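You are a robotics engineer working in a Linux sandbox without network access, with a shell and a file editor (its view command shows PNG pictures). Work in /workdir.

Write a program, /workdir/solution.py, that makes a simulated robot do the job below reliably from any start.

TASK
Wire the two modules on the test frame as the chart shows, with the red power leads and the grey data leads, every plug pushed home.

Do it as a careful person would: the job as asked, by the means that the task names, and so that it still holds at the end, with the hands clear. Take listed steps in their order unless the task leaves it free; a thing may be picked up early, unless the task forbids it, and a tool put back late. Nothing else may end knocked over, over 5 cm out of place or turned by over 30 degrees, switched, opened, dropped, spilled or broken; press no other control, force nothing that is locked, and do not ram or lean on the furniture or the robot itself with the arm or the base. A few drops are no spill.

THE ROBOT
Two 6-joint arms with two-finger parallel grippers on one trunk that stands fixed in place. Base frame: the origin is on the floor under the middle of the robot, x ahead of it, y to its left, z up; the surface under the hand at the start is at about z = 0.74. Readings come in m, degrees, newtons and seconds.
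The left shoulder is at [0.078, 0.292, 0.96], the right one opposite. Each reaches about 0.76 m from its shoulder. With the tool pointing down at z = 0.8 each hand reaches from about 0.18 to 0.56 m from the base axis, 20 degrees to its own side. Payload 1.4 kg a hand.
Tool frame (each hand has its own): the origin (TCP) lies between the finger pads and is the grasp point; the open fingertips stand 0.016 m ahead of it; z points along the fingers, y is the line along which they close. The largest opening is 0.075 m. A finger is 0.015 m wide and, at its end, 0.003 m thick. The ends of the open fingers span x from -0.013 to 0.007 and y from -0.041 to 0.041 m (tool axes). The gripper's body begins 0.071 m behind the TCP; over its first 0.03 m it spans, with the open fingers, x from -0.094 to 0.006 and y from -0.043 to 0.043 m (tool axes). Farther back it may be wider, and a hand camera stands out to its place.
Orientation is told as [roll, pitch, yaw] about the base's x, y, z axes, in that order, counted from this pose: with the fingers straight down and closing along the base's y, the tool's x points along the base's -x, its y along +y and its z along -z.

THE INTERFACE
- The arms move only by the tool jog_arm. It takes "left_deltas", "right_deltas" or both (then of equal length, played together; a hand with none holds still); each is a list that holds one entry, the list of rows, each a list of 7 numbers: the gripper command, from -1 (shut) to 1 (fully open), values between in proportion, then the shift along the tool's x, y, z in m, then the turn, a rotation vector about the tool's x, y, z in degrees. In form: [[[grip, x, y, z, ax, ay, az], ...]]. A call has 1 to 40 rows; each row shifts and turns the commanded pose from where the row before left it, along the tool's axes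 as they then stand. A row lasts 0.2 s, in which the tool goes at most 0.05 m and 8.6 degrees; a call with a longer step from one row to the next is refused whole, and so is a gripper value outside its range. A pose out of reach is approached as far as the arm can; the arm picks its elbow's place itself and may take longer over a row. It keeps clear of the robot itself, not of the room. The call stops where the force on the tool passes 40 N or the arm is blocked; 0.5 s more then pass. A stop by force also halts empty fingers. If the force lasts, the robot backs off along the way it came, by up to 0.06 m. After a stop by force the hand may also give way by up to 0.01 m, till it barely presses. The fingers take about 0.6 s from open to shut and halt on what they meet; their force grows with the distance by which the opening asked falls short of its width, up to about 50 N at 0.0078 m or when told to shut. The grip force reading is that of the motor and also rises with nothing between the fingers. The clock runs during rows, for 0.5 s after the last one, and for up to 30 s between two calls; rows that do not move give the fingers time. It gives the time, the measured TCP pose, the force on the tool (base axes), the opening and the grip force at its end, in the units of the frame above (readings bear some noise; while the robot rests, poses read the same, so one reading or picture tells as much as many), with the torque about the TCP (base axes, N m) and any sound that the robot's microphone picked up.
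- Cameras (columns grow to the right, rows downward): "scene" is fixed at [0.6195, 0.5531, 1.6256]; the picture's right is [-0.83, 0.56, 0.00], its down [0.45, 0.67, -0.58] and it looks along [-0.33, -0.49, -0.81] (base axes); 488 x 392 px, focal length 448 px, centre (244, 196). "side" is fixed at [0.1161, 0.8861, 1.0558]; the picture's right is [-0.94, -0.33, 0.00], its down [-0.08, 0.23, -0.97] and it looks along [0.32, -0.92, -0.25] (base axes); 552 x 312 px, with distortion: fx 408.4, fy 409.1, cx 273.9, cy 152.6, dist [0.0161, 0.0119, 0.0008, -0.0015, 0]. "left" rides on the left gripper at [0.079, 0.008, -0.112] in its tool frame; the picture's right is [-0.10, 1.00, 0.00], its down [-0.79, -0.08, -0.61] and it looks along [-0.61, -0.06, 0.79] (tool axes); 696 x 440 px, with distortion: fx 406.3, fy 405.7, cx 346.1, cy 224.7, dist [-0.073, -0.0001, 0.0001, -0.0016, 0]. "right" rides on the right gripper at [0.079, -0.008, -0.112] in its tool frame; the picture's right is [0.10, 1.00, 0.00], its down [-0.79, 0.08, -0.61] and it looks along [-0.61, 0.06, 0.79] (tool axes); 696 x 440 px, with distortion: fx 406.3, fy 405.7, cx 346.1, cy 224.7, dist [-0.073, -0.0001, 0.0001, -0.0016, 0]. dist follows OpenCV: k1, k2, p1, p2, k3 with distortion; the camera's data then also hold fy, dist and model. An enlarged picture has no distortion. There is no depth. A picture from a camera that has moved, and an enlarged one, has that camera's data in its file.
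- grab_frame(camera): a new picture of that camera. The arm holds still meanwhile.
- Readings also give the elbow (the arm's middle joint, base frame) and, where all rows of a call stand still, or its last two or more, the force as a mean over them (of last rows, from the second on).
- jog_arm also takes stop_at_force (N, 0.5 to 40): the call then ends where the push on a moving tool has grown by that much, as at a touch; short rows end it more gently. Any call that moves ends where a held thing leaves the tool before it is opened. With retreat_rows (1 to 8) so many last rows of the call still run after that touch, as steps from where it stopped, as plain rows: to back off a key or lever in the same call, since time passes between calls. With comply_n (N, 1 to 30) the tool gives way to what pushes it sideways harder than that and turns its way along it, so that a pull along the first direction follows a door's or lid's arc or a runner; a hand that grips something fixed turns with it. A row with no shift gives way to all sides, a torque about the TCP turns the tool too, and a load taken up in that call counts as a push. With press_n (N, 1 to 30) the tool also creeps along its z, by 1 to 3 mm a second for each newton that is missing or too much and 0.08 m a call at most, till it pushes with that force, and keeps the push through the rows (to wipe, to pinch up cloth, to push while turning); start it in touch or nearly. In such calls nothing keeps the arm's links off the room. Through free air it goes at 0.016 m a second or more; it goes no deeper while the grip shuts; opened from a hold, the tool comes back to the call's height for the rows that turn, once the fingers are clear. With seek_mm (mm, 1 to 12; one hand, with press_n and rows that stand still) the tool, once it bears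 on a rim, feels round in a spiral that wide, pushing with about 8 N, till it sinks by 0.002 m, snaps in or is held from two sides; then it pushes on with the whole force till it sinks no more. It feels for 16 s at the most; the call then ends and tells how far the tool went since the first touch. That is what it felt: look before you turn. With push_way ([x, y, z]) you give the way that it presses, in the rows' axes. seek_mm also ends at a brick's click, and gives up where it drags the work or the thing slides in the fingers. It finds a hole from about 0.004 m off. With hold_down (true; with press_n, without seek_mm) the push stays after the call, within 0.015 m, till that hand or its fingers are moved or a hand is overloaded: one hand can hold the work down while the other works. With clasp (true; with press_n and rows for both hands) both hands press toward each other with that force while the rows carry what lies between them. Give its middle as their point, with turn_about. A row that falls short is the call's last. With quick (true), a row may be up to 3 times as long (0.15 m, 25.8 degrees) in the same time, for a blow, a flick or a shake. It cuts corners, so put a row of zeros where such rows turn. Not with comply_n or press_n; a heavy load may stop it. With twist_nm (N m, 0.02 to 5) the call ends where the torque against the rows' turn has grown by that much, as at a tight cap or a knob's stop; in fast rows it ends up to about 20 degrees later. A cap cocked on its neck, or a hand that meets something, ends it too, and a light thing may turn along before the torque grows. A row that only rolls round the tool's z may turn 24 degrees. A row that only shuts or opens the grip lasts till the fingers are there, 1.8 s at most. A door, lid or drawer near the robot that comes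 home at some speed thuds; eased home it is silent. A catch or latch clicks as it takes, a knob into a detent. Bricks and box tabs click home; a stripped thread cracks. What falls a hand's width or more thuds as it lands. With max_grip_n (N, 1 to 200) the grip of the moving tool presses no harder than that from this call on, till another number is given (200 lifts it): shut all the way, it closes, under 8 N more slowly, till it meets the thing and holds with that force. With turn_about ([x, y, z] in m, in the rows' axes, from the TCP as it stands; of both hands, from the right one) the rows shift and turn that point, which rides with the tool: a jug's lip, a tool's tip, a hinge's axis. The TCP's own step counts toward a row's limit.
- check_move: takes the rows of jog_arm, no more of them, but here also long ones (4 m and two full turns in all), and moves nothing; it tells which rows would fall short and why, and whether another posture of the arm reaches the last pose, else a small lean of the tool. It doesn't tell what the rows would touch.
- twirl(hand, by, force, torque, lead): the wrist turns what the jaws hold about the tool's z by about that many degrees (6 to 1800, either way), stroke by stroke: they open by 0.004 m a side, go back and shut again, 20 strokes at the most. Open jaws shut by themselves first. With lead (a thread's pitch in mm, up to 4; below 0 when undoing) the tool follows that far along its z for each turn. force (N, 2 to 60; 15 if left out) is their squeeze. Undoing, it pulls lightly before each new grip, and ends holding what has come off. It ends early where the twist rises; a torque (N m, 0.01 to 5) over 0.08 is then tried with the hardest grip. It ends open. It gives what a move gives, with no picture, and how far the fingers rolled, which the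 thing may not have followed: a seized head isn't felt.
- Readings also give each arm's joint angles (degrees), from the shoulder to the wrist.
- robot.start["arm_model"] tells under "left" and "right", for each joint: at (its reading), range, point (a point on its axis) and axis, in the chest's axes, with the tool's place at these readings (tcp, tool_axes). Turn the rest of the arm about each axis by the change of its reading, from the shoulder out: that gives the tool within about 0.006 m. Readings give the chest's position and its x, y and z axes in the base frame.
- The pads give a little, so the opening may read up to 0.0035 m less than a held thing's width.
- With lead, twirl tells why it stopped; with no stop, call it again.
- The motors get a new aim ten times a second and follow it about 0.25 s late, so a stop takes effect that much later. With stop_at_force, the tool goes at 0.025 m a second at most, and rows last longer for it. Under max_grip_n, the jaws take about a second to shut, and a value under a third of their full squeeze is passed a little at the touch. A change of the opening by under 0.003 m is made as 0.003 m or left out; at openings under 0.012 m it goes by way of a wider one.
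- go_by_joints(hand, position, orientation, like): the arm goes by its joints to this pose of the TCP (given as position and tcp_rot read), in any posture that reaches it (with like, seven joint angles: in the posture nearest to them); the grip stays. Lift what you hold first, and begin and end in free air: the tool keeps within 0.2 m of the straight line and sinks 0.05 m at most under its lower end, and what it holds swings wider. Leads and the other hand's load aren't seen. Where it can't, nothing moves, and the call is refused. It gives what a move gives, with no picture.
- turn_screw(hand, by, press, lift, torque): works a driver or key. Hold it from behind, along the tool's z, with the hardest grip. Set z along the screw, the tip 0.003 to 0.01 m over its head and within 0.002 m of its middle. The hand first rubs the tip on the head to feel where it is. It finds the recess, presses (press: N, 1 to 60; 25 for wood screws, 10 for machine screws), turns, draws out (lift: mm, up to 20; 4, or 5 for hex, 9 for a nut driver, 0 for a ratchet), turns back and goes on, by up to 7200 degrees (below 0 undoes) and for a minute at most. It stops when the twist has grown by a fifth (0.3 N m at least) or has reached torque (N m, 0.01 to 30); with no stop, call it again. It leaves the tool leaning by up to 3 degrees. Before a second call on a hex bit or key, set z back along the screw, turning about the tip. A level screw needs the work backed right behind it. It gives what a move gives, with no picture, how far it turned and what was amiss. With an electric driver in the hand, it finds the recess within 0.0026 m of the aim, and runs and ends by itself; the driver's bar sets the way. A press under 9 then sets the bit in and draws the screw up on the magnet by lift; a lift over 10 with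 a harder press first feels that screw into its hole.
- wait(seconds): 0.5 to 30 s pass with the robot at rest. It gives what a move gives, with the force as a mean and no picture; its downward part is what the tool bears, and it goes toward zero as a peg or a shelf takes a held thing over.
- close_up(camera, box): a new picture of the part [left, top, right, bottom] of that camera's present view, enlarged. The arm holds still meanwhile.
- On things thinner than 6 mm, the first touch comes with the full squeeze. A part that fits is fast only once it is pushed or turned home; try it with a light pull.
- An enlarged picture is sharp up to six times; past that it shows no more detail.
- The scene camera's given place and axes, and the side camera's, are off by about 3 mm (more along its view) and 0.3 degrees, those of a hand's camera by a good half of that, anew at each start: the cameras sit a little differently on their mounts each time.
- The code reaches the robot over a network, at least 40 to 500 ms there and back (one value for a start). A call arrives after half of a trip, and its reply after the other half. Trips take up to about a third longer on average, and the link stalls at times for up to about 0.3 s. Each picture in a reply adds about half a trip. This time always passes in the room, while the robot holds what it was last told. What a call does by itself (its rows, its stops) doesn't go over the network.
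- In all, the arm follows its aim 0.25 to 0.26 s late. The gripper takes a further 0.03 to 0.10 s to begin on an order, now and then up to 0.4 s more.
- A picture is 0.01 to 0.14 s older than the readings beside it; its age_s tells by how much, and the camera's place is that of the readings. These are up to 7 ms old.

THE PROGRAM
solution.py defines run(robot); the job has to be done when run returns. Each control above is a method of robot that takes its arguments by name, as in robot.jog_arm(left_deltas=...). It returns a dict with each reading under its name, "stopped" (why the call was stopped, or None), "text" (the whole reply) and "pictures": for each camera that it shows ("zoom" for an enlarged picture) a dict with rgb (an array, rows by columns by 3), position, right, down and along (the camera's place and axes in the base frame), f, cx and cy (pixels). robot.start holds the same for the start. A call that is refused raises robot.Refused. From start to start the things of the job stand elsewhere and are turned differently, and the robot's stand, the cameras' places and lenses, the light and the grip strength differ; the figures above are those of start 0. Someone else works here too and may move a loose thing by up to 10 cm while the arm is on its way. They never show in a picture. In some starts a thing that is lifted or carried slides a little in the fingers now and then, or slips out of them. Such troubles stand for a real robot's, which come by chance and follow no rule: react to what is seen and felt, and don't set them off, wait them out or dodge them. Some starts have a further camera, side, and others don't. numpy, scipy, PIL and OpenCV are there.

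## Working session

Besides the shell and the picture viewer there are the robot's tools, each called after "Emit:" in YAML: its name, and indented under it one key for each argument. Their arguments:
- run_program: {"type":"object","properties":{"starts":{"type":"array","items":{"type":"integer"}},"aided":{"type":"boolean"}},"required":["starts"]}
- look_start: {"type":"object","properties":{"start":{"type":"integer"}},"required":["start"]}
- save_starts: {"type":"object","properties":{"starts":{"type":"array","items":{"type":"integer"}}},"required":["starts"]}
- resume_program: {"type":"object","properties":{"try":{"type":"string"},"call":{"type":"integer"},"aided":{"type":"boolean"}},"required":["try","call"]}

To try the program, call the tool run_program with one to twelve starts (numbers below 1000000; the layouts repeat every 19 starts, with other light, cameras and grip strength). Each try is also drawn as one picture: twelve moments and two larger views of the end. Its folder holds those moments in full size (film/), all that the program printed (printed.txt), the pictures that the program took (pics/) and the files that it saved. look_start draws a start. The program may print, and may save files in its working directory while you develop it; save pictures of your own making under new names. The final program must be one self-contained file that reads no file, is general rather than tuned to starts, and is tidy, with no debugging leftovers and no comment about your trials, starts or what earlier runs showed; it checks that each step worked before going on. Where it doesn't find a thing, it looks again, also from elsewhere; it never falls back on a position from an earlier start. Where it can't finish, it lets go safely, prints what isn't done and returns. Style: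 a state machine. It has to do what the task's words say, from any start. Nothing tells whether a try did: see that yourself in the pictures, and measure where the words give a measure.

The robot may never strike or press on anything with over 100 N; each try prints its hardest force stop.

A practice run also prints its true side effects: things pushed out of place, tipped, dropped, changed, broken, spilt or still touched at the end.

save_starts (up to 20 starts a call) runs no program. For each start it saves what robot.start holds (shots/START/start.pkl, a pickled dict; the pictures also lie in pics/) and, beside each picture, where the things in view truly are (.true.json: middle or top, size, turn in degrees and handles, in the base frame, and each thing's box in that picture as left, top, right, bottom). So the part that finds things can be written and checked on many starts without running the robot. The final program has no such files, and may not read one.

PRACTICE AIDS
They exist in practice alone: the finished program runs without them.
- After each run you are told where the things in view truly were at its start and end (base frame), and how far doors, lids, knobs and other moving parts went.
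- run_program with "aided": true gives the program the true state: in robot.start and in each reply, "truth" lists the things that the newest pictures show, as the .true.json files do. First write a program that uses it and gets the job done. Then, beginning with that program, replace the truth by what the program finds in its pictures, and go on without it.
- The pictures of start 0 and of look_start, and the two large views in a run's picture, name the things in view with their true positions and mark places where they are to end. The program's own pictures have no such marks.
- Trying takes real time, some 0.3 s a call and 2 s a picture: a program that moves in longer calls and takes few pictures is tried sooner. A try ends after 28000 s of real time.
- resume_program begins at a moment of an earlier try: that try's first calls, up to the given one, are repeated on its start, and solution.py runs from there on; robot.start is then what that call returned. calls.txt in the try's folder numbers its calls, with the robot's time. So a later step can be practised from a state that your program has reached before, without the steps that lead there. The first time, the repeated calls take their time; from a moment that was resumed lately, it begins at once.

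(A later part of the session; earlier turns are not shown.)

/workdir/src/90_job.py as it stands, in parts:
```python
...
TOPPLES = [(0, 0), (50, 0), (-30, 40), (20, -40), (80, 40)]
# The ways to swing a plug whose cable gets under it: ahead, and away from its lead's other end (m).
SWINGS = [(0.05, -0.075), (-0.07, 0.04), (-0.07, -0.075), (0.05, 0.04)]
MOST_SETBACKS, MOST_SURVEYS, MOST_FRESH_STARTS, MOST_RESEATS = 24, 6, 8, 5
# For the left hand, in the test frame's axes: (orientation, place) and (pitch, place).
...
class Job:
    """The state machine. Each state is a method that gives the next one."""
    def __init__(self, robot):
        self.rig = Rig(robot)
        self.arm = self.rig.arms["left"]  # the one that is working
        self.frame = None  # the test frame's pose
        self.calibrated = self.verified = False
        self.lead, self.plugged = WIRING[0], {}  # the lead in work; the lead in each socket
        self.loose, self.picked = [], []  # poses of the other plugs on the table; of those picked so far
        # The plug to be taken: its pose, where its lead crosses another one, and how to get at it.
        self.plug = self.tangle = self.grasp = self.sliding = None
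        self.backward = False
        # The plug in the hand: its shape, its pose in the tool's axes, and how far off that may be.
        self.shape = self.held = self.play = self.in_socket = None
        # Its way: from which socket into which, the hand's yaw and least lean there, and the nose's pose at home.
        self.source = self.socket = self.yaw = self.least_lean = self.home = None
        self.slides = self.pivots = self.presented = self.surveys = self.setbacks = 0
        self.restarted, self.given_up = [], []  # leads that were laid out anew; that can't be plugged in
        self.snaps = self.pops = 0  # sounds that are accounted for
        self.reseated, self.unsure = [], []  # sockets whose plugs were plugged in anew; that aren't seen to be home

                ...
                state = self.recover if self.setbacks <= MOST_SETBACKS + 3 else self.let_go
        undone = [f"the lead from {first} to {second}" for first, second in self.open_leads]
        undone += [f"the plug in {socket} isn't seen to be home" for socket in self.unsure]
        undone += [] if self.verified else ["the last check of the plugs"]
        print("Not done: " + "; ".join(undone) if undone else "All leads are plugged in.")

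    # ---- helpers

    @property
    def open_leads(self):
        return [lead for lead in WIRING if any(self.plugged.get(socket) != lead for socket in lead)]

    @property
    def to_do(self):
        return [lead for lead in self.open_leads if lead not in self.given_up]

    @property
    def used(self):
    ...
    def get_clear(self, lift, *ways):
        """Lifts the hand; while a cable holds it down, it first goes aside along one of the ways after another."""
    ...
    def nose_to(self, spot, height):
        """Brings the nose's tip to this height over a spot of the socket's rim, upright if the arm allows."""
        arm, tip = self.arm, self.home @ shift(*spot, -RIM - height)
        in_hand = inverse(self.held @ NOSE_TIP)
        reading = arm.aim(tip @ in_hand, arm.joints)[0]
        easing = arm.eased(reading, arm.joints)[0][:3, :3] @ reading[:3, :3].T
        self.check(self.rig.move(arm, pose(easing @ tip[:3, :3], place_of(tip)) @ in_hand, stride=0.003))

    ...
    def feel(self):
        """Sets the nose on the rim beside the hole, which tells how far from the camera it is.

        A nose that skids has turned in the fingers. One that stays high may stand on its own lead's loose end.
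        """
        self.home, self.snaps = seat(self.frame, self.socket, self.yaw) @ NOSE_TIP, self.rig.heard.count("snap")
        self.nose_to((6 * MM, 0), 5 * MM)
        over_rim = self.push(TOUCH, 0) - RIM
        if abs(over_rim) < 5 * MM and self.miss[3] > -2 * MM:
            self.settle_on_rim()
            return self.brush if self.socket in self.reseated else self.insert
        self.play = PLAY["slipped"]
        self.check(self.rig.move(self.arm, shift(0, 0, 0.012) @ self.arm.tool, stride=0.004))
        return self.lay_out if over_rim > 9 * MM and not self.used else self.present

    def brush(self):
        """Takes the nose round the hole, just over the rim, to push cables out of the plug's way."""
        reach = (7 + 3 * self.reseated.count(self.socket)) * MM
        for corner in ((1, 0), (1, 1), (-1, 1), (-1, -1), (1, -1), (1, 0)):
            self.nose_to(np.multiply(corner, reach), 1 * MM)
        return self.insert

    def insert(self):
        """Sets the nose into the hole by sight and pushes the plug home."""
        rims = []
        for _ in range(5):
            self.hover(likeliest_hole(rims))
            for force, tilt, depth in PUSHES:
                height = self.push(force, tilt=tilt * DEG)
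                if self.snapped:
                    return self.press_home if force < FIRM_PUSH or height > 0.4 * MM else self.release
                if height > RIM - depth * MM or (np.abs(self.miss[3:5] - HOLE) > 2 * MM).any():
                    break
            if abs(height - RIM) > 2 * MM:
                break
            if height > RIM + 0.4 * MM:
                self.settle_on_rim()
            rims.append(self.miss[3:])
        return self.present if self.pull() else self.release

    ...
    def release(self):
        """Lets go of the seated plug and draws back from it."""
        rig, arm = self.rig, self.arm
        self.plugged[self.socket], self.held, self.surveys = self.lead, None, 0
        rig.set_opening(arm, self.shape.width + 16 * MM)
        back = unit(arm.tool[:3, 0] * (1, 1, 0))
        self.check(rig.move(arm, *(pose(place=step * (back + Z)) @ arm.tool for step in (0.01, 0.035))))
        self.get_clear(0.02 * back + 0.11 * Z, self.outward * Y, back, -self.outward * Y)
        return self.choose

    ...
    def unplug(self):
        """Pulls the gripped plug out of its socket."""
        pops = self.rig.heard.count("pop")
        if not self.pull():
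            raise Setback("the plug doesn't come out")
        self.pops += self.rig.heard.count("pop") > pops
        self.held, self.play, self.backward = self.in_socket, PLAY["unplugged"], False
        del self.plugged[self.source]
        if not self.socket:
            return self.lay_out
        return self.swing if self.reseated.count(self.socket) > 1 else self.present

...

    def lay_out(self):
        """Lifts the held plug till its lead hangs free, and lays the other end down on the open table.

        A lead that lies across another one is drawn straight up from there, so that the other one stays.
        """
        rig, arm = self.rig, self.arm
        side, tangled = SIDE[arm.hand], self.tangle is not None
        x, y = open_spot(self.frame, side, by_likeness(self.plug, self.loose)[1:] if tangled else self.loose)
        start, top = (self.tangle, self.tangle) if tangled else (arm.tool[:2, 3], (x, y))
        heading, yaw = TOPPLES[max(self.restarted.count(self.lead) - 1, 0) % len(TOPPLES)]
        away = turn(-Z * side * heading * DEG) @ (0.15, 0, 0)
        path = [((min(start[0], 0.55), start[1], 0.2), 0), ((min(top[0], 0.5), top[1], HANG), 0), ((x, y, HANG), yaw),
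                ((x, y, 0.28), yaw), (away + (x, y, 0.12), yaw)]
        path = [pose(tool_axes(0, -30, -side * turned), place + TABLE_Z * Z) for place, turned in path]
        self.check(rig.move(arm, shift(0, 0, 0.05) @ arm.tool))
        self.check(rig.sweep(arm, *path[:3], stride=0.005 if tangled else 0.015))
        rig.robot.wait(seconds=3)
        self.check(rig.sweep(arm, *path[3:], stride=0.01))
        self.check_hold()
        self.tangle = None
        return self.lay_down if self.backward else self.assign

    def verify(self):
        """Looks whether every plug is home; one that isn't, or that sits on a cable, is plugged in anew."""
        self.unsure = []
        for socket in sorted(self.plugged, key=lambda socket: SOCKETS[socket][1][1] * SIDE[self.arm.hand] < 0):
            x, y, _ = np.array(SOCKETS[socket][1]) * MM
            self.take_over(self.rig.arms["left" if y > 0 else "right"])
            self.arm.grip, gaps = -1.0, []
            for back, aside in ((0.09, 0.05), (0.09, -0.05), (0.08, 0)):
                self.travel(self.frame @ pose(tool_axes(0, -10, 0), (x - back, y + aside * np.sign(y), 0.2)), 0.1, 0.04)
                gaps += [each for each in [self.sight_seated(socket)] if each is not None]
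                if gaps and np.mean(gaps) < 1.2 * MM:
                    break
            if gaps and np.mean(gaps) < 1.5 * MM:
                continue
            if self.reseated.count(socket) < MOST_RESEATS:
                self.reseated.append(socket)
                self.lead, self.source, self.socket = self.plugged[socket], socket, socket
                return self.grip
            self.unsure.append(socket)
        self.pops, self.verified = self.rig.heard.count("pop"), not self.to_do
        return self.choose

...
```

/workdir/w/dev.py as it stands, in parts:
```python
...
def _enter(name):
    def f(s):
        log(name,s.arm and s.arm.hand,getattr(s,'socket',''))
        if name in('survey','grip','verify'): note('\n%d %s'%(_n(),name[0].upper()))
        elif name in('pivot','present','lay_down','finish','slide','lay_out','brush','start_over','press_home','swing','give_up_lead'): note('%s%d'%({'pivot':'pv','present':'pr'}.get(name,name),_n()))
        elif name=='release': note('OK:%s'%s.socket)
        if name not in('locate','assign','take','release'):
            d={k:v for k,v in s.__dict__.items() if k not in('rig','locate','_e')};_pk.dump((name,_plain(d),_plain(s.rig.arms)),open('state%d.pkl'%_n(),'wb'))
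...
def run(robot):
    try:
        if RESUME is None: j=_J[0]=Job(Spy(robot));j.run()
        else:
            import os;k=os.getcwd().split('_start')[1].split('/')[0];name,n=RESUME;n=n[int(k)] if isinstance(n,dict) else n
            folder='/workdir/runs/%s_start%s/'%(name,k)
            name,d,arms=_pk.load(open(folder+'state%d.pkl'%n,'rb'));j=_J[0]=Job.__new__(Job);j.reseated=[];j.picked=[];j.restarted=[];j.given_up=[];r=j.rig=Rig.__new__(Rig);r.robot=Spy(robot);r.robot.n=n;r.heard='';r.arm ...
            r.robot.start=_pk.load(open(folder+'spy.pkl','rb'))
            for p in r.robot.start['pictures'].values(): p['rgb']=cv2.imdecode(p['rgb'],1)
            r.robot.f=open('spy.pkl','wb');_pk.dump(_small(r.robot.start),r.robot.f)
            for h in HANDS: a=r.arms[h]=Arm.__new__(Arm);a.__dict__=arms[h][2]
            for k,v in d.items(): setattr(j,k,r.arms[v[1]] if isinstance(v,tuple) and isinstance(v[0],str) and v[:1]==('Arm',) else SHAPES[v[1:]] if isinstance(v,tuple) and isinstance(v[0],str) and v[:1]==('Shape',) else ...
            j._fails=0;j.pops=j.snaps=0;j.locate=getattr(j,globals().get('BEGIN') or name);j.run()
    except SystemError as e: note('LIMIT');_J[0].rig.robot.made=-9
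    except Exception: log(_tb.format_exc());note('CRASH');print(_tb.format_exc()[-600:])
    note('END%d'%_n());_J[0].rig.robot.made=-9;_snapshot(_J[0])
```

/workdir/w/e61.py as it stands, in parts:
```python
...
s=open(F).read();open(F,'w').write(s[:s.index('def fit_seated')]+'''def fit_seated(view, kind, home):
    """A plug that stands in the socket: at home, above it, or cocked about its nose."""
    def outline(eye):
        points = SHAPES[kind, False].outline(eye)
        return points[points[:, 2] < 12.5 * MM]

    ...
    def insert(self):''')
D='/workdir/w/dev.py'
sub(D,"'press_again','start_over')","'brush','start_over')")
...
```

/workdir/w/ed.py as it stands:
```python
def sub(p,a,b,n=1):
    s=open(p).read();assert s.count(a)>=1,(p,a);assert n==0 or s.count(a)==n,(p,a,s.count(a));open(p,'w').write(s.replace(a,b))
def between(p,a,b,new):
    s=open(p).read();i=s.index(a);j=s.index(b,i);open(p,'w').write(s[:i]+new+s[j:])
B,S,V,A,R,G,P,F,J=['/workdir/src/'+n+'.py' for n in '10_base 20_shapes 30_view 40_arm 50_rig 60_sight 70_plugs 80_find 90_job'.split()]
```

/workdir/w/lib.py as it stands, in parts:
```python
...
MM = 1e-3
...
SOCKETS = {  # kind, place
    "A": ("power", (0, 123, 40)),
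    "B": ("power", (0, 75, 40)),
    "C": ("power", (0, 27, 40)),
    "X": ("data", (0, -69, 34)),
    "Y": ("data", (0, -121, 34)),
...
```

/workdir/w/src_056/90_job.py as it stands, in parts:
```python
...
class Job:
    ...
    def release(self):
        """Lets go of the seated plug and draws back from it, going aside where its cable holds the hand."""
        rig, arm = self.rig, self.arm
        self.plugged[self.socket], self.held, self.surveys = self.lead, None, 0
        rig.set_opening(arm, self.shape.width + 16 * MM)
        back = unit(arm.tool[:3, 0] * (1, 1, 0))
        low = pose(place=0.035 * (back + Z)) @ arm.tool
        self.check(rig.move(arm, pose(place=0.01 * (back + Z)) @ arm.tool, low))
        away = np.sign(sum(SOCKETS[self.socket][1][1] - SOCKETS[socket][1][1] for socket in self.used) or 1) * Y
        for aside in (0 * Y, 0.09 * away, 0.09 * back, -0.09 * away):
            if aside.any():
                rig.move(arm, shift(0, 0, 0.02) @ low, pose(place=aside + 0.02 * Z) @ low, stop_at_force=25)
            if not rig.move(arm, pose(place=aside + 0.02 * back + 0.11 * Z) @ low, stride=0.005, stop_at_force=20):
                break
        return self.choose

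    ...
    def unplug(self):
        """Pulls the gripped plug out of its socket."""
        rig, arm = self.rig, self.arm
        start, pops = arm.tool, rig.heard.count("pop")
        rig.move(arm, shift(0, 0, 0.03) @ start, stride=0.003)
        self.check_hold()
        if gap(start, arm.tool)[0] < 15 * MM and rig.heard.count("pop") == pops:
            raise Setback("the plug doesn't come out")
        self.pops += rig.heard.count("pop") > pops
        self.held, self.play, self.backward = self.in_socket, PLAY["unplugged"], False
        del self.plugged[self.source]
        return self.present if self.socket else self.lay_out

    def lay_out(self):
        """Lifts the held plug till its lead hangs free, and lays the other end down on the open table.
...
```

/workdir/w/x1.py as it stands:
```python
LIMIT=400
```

View /workdir/w/a.png

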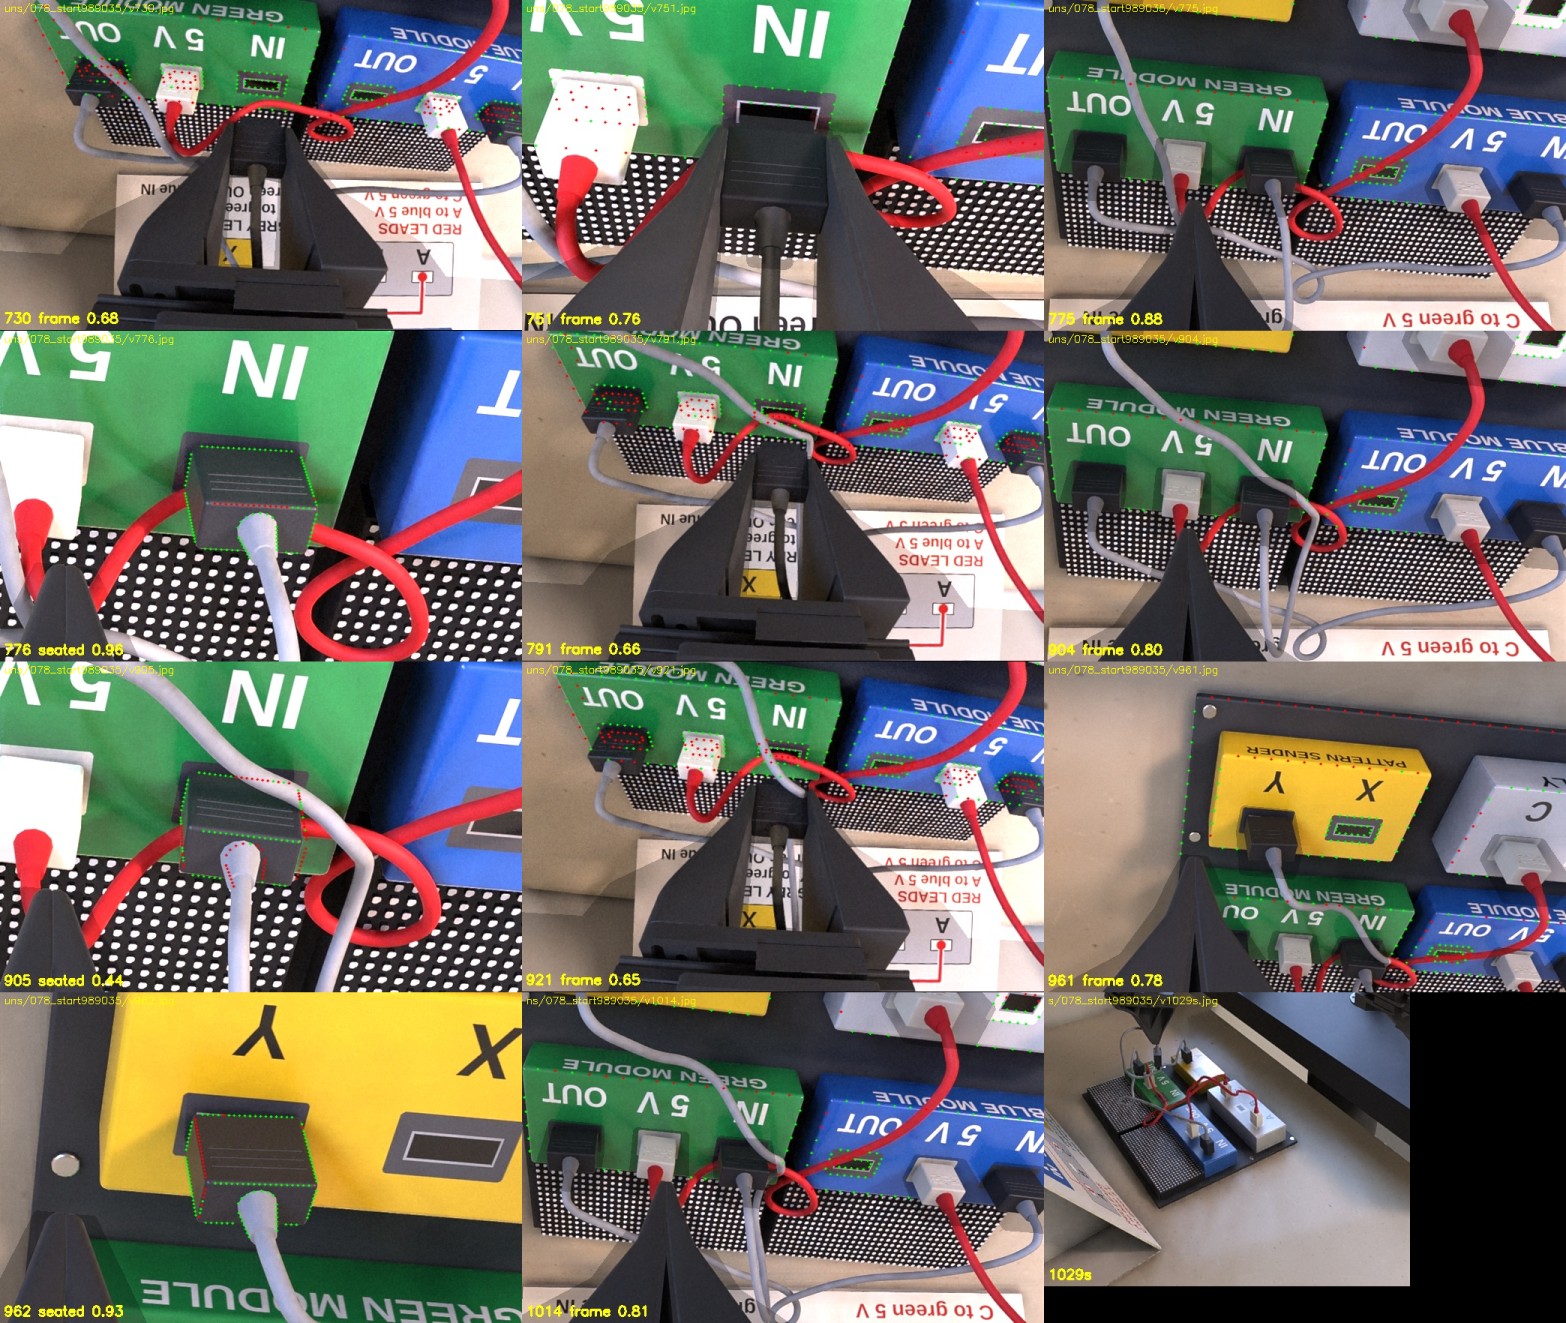

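```bash
cd /workdir; grep -n -A12 "^BOXES" src/20_shapes.py; grep -n -E "^(BODY|NOSE|PANELS|PLATE|SOCKETS)" -A3 src/20_shapes.py | head -40; ls runs/073_start989035/state66*
```

```text
5:BOXES = {  # x from, x to, y from, y to, top
6-    "supply": (-40, 22, -5, 155, 40),
7-    "sender": (-40, 22, -152.5, -37.5, 34),
8-    "blue": (60, 122, 7, 157, 36),
9-    "green": (60, 122, -157, -7, 36),
10-}
11-PLATE = (-57, 205, -168, 168, 6)
12-PANELS = (122, 198, -157, 157, 20)
13-# The robot's own platform, which overhangs the table, and the shoulders on it.
14-ROBOT_AXES = shift(0, 0, TABLE_Z + 70 * MM)
15-PLATFORM = (-300, 168, -450, 450, 42)
16-SHOULDERS = [(0, 122, y - 35, y + 35, 195) for y in (-292, 292)]
17-PLATFORM_SPAN = apply(ROBOT_AXES, np.array([(*PLATFORM[0:4:2], 0), (*PLATFORM[1:4:2], PLATFORM[4])]) * MM)
11:PLATE = (-57, 205, -168, 168, 6)
12:PANELS = (122, 198, -157, 157, 20)
13-# The robot's own platform, which overhangs the table, and the shoulders on it.
14-ROBOT_AXES = shift(0, 0, TABLE_Z + 70 * MM)
15-PLATFORM = (-300, 168, -450, 450, 42)
--
18:SOCKETS = {  # kind, place
19-    "A": ("power", (0, 123, 40)),
20-    "B": ("power", (0, 75, 40)),
21-    "C": ("power", (0, 27, 40)),
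--
32:BODY = {"power": np.array([6.5, 10, 12]), "data": np.array([6.5, 13, 12])}  # half sizes
33:NOSE = {"power": np.array([3.25, 7, 4]), "data": np.array([3.0, 10, 4])}
34:NOSE_MIDDLE = np.array([0, 0, 16])
35:NOSE_TIP = shift(0, 0, 20 * MM)
36:BODY_ROUNDING, NOSE_ROUNDING = 1.25, 0.35
37-BOOT_RADII, BOOT_LENGTH = (4.5, 3.0), 10
38-
39-
runs/073_start989035/state666.pkl
```

```bash
cd /workdir; cat > /tmp/e3.py <<'EOF'
import sys; sys.path.insert(0,'/workdir/w')
from ed import *
between(J,'''        if not self.socket:
            return self.lay_out
''','''    def lay_out(self):''','''        return self.present if self.socket else self.lay_out

''')
between(J,"# The ways to swing a plug","MOST_SETBACKS, MOST_SURVEYS","")
sub(J,"MOST_RESEATS = 24, 6, 8, 5","MOST_RESEATS = 24, 6, 8, 4")
between(J,'''    def brush(self):''','''    def insert(self):''','''    def brush(self):
        """Takes the nose round the hole just over the rim, and on beyond the box's far edge, to push cables away."""
        count = self.reseated.count(self.socket)
        near, far = 8 + 2 * count, 26 + 4 * count
        axes = self.home[:2, :2].T @ self.frame[:2, :2]
        path = [(x * near, y * near, 1) for x, y in ((-1, 0), (-1, 1), (1, 1), (1, -1), (-1, -1), (-1, 0))]
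        for x, y, height in path + [(far, 0, 1), (far + 4, 0, -5), (far - 2, 0, -5), (far - 2, 0, 10), (0, 0, 10)]:
            self.nose_to(axes @ (x, y) * MM, height * MM)
        return self.insert

''')
between(J,'''    @property
    def outward(self):''','''    @property
    def terrain(self):''','')
sub(J,'''        self.get_clear(0.02 * back + 0.11 * Z, self.outward * Y, back, -self.outward * Y)''','''        away = np.sign(sum(SOCKETS[self.socket][1][1] - SOCKETS[socket][1][1] for socket in self.used) or 1) * Y
        self.get_clear(0.02 * back + 0.11 * Z, away, back, -away)''')
sub('/workdir/w/dev.py',"'swing',","")
EOF
python3 /tmp/e3.py; echo "LIMIT=150" > w/x1.py; EXTRA=w/x1.py w/b 073 666
```

```text
(no output)
```

Emit:
resume_program:
  try: "073_start989035"
  call: 666
  aided: true

```text
start 989035: the program ran to its end; ended at 1025 s after 77 calls; force stops 3, the hardest at 42 N; side effects: none; picture: runs/079_start989035/film.png
truly, at the start (base frame, m): red power lead middle [0.353, 0.358, 0.743]; power plug middle [0.239, 0.335, 0.746], turned -68.0 degrees; power plug middle [0.255, 0.296, 0.746], turned -68.0 degrees; red power lead middle [0.283, 0.173, 0.745]; power plug middle [0.218, 0.141, 0.746], turned -111.0 degrees; power plug middle [0.203, 0.101, 0.746], turned -111.0 degrees; grey data lead middle [0.363, -0.203, 0.743]; data plug middle [0.244, -0.204, 0.746], turned -65.0 degrees; data plug middle [0.262, -0.242, 0.746], turned -65.0 degrees; grey data lead middle [0.481, -0.403, 0.743]; data plug middle [0.383, -0.341, 0.746], turned -112.0 degrees; data plug middle [0.368, -0.38, 0.746], turned -112.0 degrees; wiring chart middle [0.676, 0.027, 0.873], turned -84.0 degrees
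truly, at the end (base frame, m): red power lead middle [0.402, 0.128, 0.885]; power plug middle [0.322, 0.113, 0.793], turned -90.0 degrees; power plug middle [0.422, 0.072, 0.789], turned -90.0 degrees; red power lead middle [0.422, -0.006, 0.796]; power plug middle [0.422, -0.092, 0.789], turned -91.0 degrees; power plug middle [0.323, 0.017, 0.793], turned -91.0 degrees; grey data lead middle [0.462, -0.009, 0.825]; data plug middle [0.422, -0.14, 0.789], turned -89.0 degrees; data plug middle [0.422, 0.12, 0.789], turned -91.0 degrees; grey data lead middle [0.41, -0.049, 0.817]; data plug middle [0.323, -0.131, 0.787], turned -89.0 degrees; data plug middle [0.422, -0.045, 0.789], turned -90.0 degrees; power supply middle [0.475, 0.575, 0.755], turned -87.0 degrees
All leads are plugged in.
```

```bash
cd /workdir; FULL=1 w/s 079; grep -n "jog" runs/079_start989035/log.txt | cut -c1-200; d=runs/079_start989035; w/m 3 0.75 $(ls $d/v*.jpg | sed -n '2p;5p;6p;7p') $(ls $d/v*.jpg | tail -14 | sed -n '1,2p;14p')
```

```text
== 079_start989035
666 G <pop> pr672 H17(-6,11) f7.0|8 brush683 (-0.8,0.4) t-0.9,0.3,6.5|7 * F0.2|0 OK:green IN
713 V green OUT=0.8|0 green 5 V=0.6|0 Y=1.2|0 Y=0.9|0 green IN=1.1|0 blue IN=0.5|0 C=0.6|0 blue 5 V=0.5|0 A=0.3|0 finish741 END742
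4:[672]   jog  [ 0.1  1.  -1.2] 25.2 pop 
12:[681]   jog  [-4.2 -2.7 13.1] 25.2  
16:[691]   jog  [-7.8  0.4 20. ] 25.2  
17:[692]   jog  [-17.5  -3.   29.4] 25.2  
18:[693]   jog  [-14.5   0.5  19.5] 25.2  
19:[694]   jog  [-10.9  -0.3   9.9] 25.2  
29:[705]   jog  [-0.7 -0.3 16.6] 25.2  
32:[708]   jog  [-0.8 -0.9 25.7] 25.2 snap 
33:[709]   jog  [-4.  -3.5 11.4] 25.2  
```

View /workdir/w/a.png

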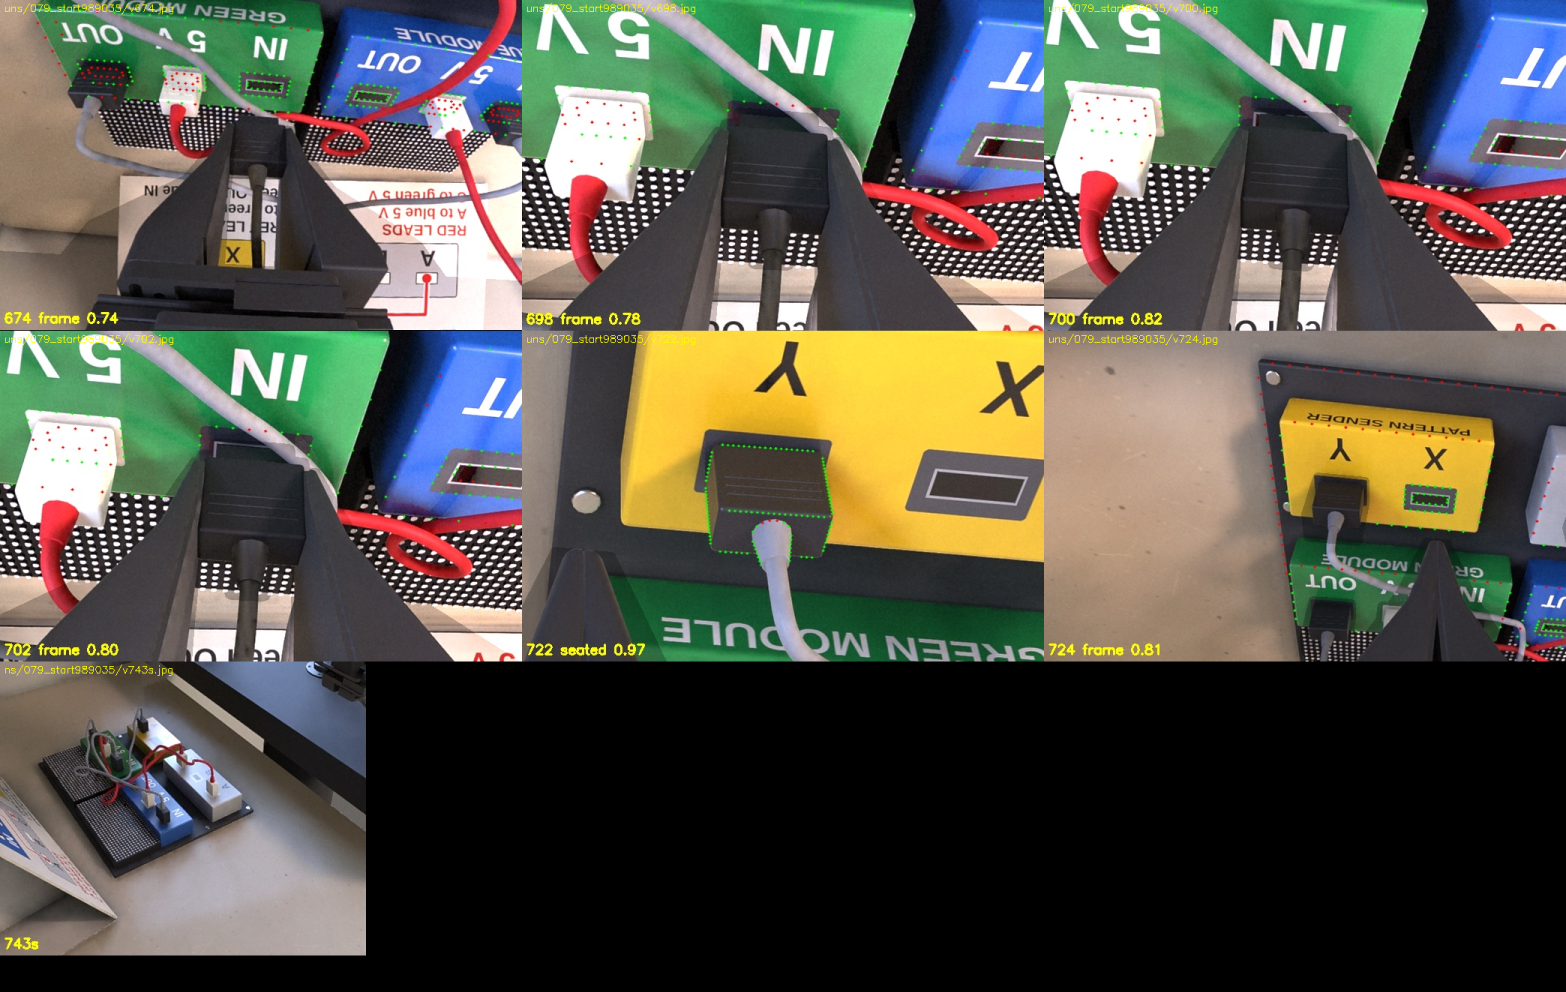

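```bash
cd /workdir; cat > /tmp/e4.py <<'EOF'
import sys; sys.path.insert(0,'/workdir/w')
from ed import *
sub(J,'''return self.brush if self.socket in self.reseated else self.insert''','''return self.brush if self.to_brush else self.insert''')
sub(J,'''        count = self.reseated.count(self.socket)
        near,''','''        self.to_brush, count = False, self.reseated.count(self.socket)
        near,''')
sub(J,'''        self.backward = False
        # The plug in the hand''','''        self.backward = self.to_brush = False
        # The plug in the hand''')
sub(J,'''                self.lead, self.source, self.socket = self.plugged[socket], socket, socket
''','''                self.lead, self.source, self.socket, self.to_brush = self.plugged[socket], socket, socket, True
''')
sub('/workdir/w/dev.py',"j.given_up=[];","j.given_up=[];j.to_brush=False;")
EOF
python3 /tmp/e4.py; cat > w/x1.py <<'EOF'
LIMIT=330
_un=Job.unplug
def unplug(s):
    r=_un(s)
    if s.source=='green IN': s.reseated=[]; return s.lay_down
    return r
Job.unplug=unplug
_in=Job.inspect
def inspect(s):
    r=_in(s)
    return s.start_over if len(s.restarted)<5 else r
Job.inspect=inspect
EOF
EXTRA=w/x1.py w/b 073 666
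```

```text
(no output)
```

Emit:
resume_program:
  try: "073_start989035"
  call: 666
  aided: true

```text
start 989035: the program ran to its end; ended at 1518 s after 331 calls; force stops 3, the hardest at 45 N; side effects: tw grey1 a is still touched; picture: runs/080_start989035/film.png
truly, at the start (base frame, m): red power lead middle [0.353, 0.358, 0.743]; power plug middle [0.239, 0.335, 0.746], turned -68.0 degrees; power plug middle [0.255, 0.296, 0.746], turned -68.0 degrees; red power lead middle [0.283, 0.173, 0.745]; power plug middle [0.218, 0.141, 0.746], turned -111.0 degrees; power plug middle [0.203, 0.101, 0.746], turned -111.0 degrees; grey data lead middle [0.363, -0.203, 0.743]; data plug middle [0.244, -0.204, 0.746], turned -65.0 degrees; data plug middle [0.262, -0.242, 0.746], turned -65.0 degrees; grey data lead middle [0.481, -0.403, 0.743]; data plug middle [0.383, -0.341, 0.746], turned -112.0 degrees; data plug middle [0.368, -0.38, 0.746], turned -112.0 degrees; wiring chart middle [0.676, 0.027, 0.873], turned -84.0 degrees
truly, at the end (base frame, m): red power lead middle [0.402, 0.128, 0.885]; power plug middle [0.322, 0.113, 0.793], turned -90.0 degrees; power plug middle [0.422, 0.072, 0.789], turned -90.0 degrees; red power lead middle [0.421, -0.001, 0.804]; power plug middle [0.422, -0.092, 0.789], turned -90.0 degrees; power plug middle [0.323, 0.017, 0.793], turned -90.0 degrees; grey data lead middle [0.459, -0.009, 0.826]; data plug middle [0.422, -0.14, 0.789], turned -89.0 degrees; data plug middle [0.422, 0.12, 0.789], turned -91.0 degrees; grey data lead middle [0.335, -0.15, 0.802]; data plug middle [0.321, -0.131, 0.813], turned -90.0 degrees; data plug middle [0.294, -0.235, 0.746], turned -167.0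 degrees; wiring chart middle [0.676, 0.027, 0.873], turned -84.0 degrees; hub board middle [0.385, 0.575, 0.75], turned -87.0 degrees; power supply middle [0.475, 0.575, 0.755], turned -87.0 degrees
```

```bash
cd /workdir; w/s 080; d=runs/080_start989035; w/m 3 1 $d/v*s.jpg
```

```text
== 080_start989035
666 G <pop> lay_down672
676 S d(-12,-278,h-16,t30,r159)q2l50 start_over682
682 G <pop> lay_out688 pr693 H20(-3,12) t2.3 * F0.3 OK:Y
725 S d(32,-257,h-28,t-1,r106)q3l25 start_over731
731 G <pop> lay_out737 pr742 H19(-2,12) t7.9 t3.6 * F0.1 OK:Y
777 S d(-23,-231,h102,t-0,r-13)q0l-10 start_over783
783 G <pop> lay_out789 pr794 H19(-4,12) t4.2 * F0.1 OK:Y
826 S start_over859
859 G <pop> lay_out866 pr872 H20(-3,12) t4.2 * F0.1 OK:Y
904 S start_over938
938 G <pop> lay_out945 pr950 H20(-3,13) t3.5 F2.4 H2.1 (-1.0,0.0) TILTt-1.4,0.3,1.2 H1.4 (-0.8,0.0) TILTt-0.9,-0.1,2.4 H2.3 pr990 LIMIT END997
```

View /workdir/w/a.png

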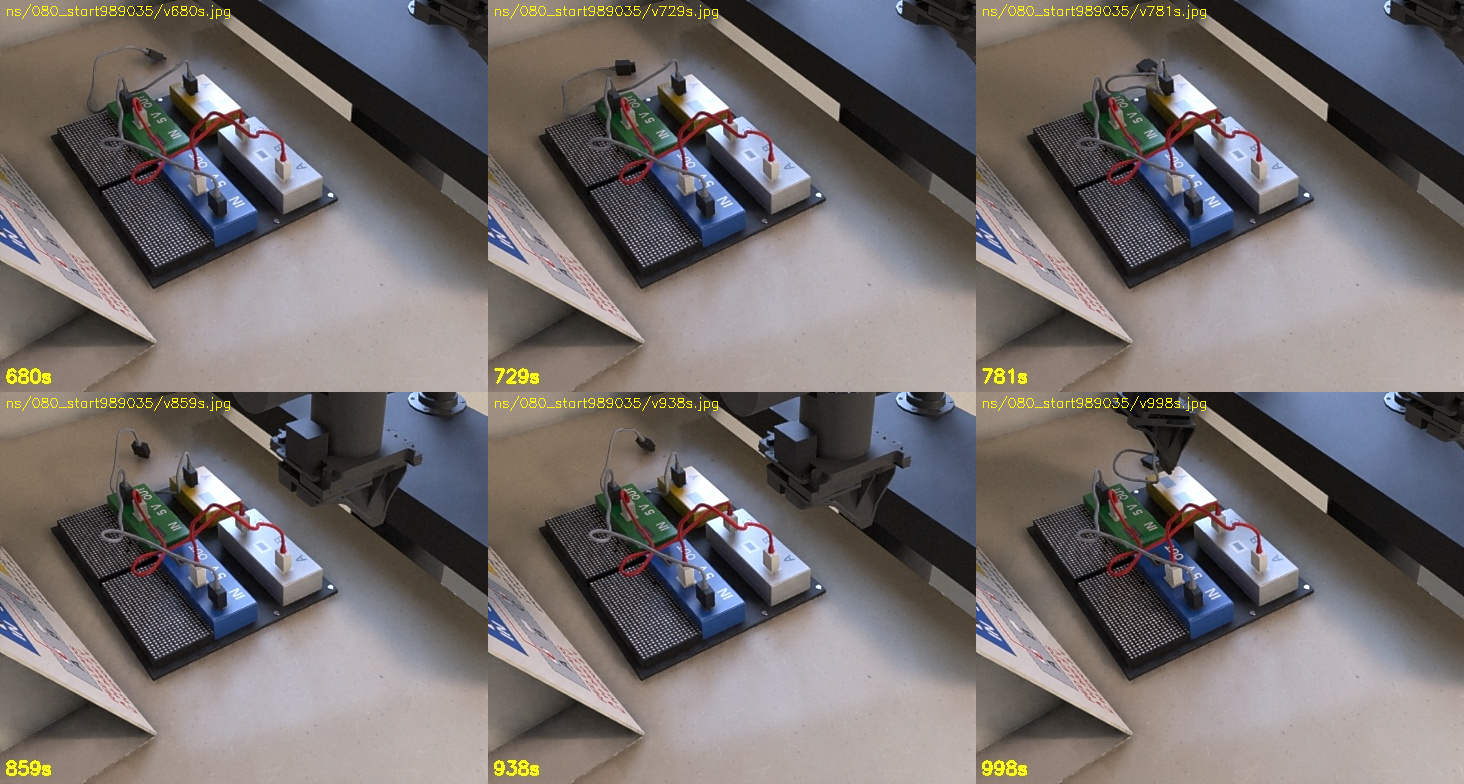

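```bash
cd /workdir; d=runs/080_start989035; grep -E "^\[(82[6-9]|83[0-9]|84[0-5])\]" $d/log.txt | cut -c1-170 | head -70; ls $d/pics | sed -n '1,6p'; cat w/spy.py | head -50; ls w/*.py | tr '\n' ' '
```

```text
[826] choose right Y
[826] survey right Y
[828]   frame [ 0.   0.   0.1 -0.7  0.4  0.2] 0.72 158 0.2s
[828]   spots [[11, -277], [163, -176]] 0.5s
[829]   plug [  12.5 -276.6   15.8] [124.4  -2.5 113.5] 0.47 58 0.8s true d[-4.9  4.2  5.2] yaw -147 tilt 19
[829]   plug [  12.  -276.6   16.7] [124.3  -2.3 113.1] 0.49 59 0.1s true d[-4.4  4.2  4.3] yaw -147 tilt 19
[829]   plug [  10.4 -276.5   20.5] [124.   -1.4 111.4] 0.58 66 1.8s true d[-2.8  4.1  0.5] yaw -147 tilt 19
[829]   plug [  12.1 -276.6   16.6] [124.3  -2.3 113.2] 0.49 59 0.1s true d[-4.5  4.2  4.4] yaw -147 tilt 19
[830]   plug [ 172.6 -160.9   14.9] [179.    8.6  46.4] 0.45 47 0.9s FALSE
[830]   plug [ 172.5 -160.9   14.8] [178.2  10.5  46. ] 0.51 54 0.1s FALSE
[830]   plug [ 152.2 -169.9   32. ] [178.1  11.1  68.2] 0.50 55 1.7s FALSE
[830]   plug [ 163.5 -163.8   14.9] [178.7  12.2  69.2] 0.39 46 0.1s FALSE
[832]   frame [-0.   0.2  0.1 -1.6  0.2 -0.6] 0.74 61 0.2s
[832]   spots [] 0.3s
[834]   frame [-0.1  0.1  0.  -1.3 -0.8 -1.3] 0.80 129 0.2s
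[834]   spots [[13, -276], [97, -174]] 0.4s
[835]   plug [  15.  -274.7   12.8] [-150.    -5.6    1.5] 0.55 67 0.8s true d[-7.4  2.3  8.2] yaw -147 tilt 19
[835]   plug [  16.1 -274.2   10.4] [-150.3   -9.1    1.7] 0.51 61 0.2s true d[-8.5  1.8 10.6] yaw -147 tilt 19
[835]   plug [  15.  -274.7   12.8] [-150.    -5.6    1.5] 0.55 67 1.7s true d[-7.4  2.3  8.2] yaw -147 tilt 19
[835]   plug [  16.1 -274.2   10.4] [-150.3   -9.1    1.7] 0.51 61 0.1s true d[-8.5  1.8 10.6] yaw -147 tilt 19
[836]   plug [  97.2 -167.4   25.9] [-180.     0.8  146.2] 0.57 67 0.7s FALSE
[836]   plug [ 109.  -159.7   13.2] [179.6   1.3 138.5] 0.39 46 0.1s FALSE
[836]   plug [  66.2 -173.7   23.2] [  2.6   4.1 119.3] 0.50 58 1.4s FALSE
[836]   plug [  69.9 -168.7   14.3] [  2.8   5.6 119.1] 0.43 50 0.1s FALSE
[838]   frame [ 0.   0.1  0.1 -0.7  0.3 -0.3] 0.79 111 0.2s
[838]   spots [[14, -280]] 0.4s
[839]   plug [  14.2 -273.1    1. ] [-147.1   12.    32.3] 0.66 62 0.7s true d[-6.6  0.7 20. ] yaw -147 tilt 19
[839]   plug [  11.7 -274.8   13.8] [-147.6   10.5   41. ] 0.53 43 0.1s true d[-4.1  2.4  7.2] yaw -147 tilt 19
[839]   plug [  14.2 -273.1    1.3] [-146.9   12.2   32.5] 0.66 62 1.4s true d[-6.6  0.7 19.7] yaw -147 tilt 19
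[839]   plug [  11.7 -274.8   13.9] [-147.7   10.5   41. ] 0.53 43 0.1s true d[-4.1  2.4  7.1] yaw -147 tilt 19
[842]   frame [ 0.1  0.   0.1  0.3  0.4 -0.3] 0.74 162 0.2s
[842]   spots [[178, -188], [215, -213], [-65, -25], [217, -183], [156, 177]] 0.5s
[843]   plug [ 188.6 -183.8    5.4] [70.2  0.2 40.2] 0.49 58 0.6s FALSE
[843]   plug [ 181.3 -174.4   12.6] [69.9  2.6 41.8] 0.43 51 0.1s FALSE
[843]   plug [ 187.4 -174.7   14.5] [77.1 -0.2 42.5] 0.47 54 1.4s FALSE
[843]   plug [ 189.2 -175.5   13. ] [77.4  0.3 42.5] 0.46 53 0.1s FALSE
[844]   plug [ 207.  -203.8   -5. ] [-95.3   0.3 137. ] 0.35 40 0.8s FALSE
[844]   plug [ 190.  -179.2   13. ] [-94.5   0.7 137.5] 0.32 36 0.1s FALSE
[844]   plug [ 214.9 -212.4  -13. ] [67.8 15.  41. ] 0.44 54 1.5s FALSE
[844]   plug [ 187.5 -176.    15.5] [63.8 16.7 39.5] 0.38 48 0.1s FALSE
[845]   plug [-49.2 -29.9   8. ] [-89.4   2.1  90.5] 0.34 34 0.7s FALSE
[845]   plug [-50.8 -27.2  14.7] [-90.5  -2.9  91.4] 0.39 35 0.1s FALSE
[845]   plug [-67.3 -28.1   9.5] [62.7 17.  69.6] 0.44 37 1.7s FALSE
[845]   plug [-69.1 -23.   18. ] [64.5 11.8 72.3] 0.44 36 0.2s FALSE
1000_zoom.json
1000_zoom.png
1001_zoom.json
1001_zoom.png
1002_zoom.json
1002_zoom.png

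import pickle as _pk
np.set_printoptions(precision=1,suppress=True,linewidth=200)
cv2.setNumThreads(1)
LIMIT=1300
def _small(rep):
    if not isinstance(rep,dict) or not rep.get('pictures'): return rep
    return {**rep,'pictures':{k:{**p,'rgb':cv2.imencode('.jpg',np.asarray(p['rgb'],np.uint8),[1,96,cv2.IMWRITE_JPEG_SAMPLING_FACTOR,cv2.IMWRITE_JPEG_SAMPLING_FACTOR_444])[1]} for k,p in rep['pictures'].items()}}
class Spy:
    def __init__(s,robot):
        s.r=robot;s.start=robot.start;s.Refused=robot.Refused;s.f=open('spy.pkl','wb');_pk.dump(_small(s.start),s.f);s.n=0;s.last={};s.truth=[]
    def __getattr__(s,name):
        def call(**k):
            s.n+=1;s.made=s.__dict__.get('made',0)+1
            if s.made>LIMIT: raise SystemError('call limit')
            try: rep=getattr(s.r,name)(**k)
            except s.Refused as e:
                _pk.dump((name,k,str(e)),s.f);s.f.flush();raise
            if rep.get('pictures'): s.truth=rep.get('truth') or []
            _pk.dump((name,k,_small(rep)),s.f);s.f.flush();s.last=rep;return rep
        return call
_N=[0]
def dots(v,*fs,name=None,gain=None,text=''):
    gain=gain or min(3,150/max(20,np.percentile(v.rgb,70)))
    im=np.clip(v.rgb[:,:,::-1]*gain*(1-.25*v.blocked[...,None]),0,255).astype(np.uint8).copy()
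    for f in fs:
      if f is not None and f.amount:
        for p,a in zip(v.project(apply(f.pose,f.points[:,:3])),f.agrees): cv2.circle(im,tuple(map(int,np.clip((p-.5)*8,-9e4,9e4))),9,(0,255,0) if a else (0,0,255),-1,cv2.LINE_AA,3)
    cv2.putText(im,f'{name} {text}',(5,im.shape[0]-10),0,.6,(0,255,255),2)
    if name: cv2.imwrite(f'v{name}.jpg',im)
    return im
def sv(step): return step*np.r_[[1/DEG]*3,[1e3]*3]
w/ba.py w/ba2.py w/cal.py w/cal2.py w/cal_e.py w/cr.py w/cv1.py w/dev.py w/e.py w/e1.py w/e10.py w/e11.py w/e12.py w/e2.py w/e3.py w/e4.py w/e5.py w/e6.py w/e7.py w/e8.py w/e9.py w/ed.py w/ends.py w/fr.py w/geo.py w/hb.py w/hb2.py w/hb3.py w/hb4.py w/hb5.py w/hb6.py w/hl.py w/j.py w/jl.py w/k1.py w/kin.py w/lib.py w/mont.py w/pick_e.py w/pl.py w/pr.py w/rd.py w/res_e.py w/sheet.py w/side.py w/spy.py w/sv.py w/sv2.py w/t1.py w/t10.py w/t11.py w/t12.py w/t13.py w/t14.py w/t15.py w/t16.py w/t17.py w/t18.py w/t2.py w/t3.py w/t4.py w/t40.py w/t41.py w/t42.py w/t43.py w/t44.py w/t5.py w/t6.py w/t60.py w/t61.py w/t62.py w/t63.py w/t64.py w/t65.py w/t66.py w/t67.py w/t68.py w/t7.py w/t8.py w/t85.py w/t9.py w/t90.py w/t91.py w/t92.py w/t93.py w/x0.py w/x1.py w/x2.py w/x3.py w/x4.py w/xa.py w/xb.py w/xc.py w/xd.py 
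```

```bash
cd /workdir; cat w/rd.py | head -40; sed -n 1,40p w/t93.py
```

```text
import pickle,cv2
def _big(r):
    if isinstance(r,dict):
        for p in (r.get('pictures') or {}).values():
            if p['rgb'].ndim<3: p['rgb']=cv2.imdecode(p['rgb'],1)
    return r
def read(run,pics=True):
    f=open(f'/workdir/runs/{run}/spy.pkl','rb');st=_big(pickle.load(f));L=[]
    while True:
        try: x=pickle.load(f)
        except Exception: return st,L
        if pics: _big(x[2])
        L.append(x)
import sys,pickle; sys.path.insert(0,'/workdir/w')
from lib import *
np.set_printoptions(precision=1,suppress=True)
for d,n in (('073_start218149',272),('073_start541793',287),('073_start849085',363),('073_start69669',105),('073_start69669',443),('073_start989035',875)):
    name,s,arms=pickle.load(open(f'/workdir/runs/{d}/state{n}.pkl','rb'))
    a=Arm.__new__(Arm); a.__dict__=s['arm'][2]
    kind=SOCKETS[s['lead'][0]][0]; t=Terrain(s['frame'],s['plugged'],s['loose'])
    g=plan_grasp(a,t,s['plug'],kind); print(d,name,np.array(attitude(s['plug']))/DEG,g and g.way)
    for mr in (28,20,12,6,0):
        print('   ',mr,[round(t.room_for(Grasp(s['plug'],kind,0,l,3,mr).tool,.031)*1e3) for l in (30,15,0,-15)])
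```

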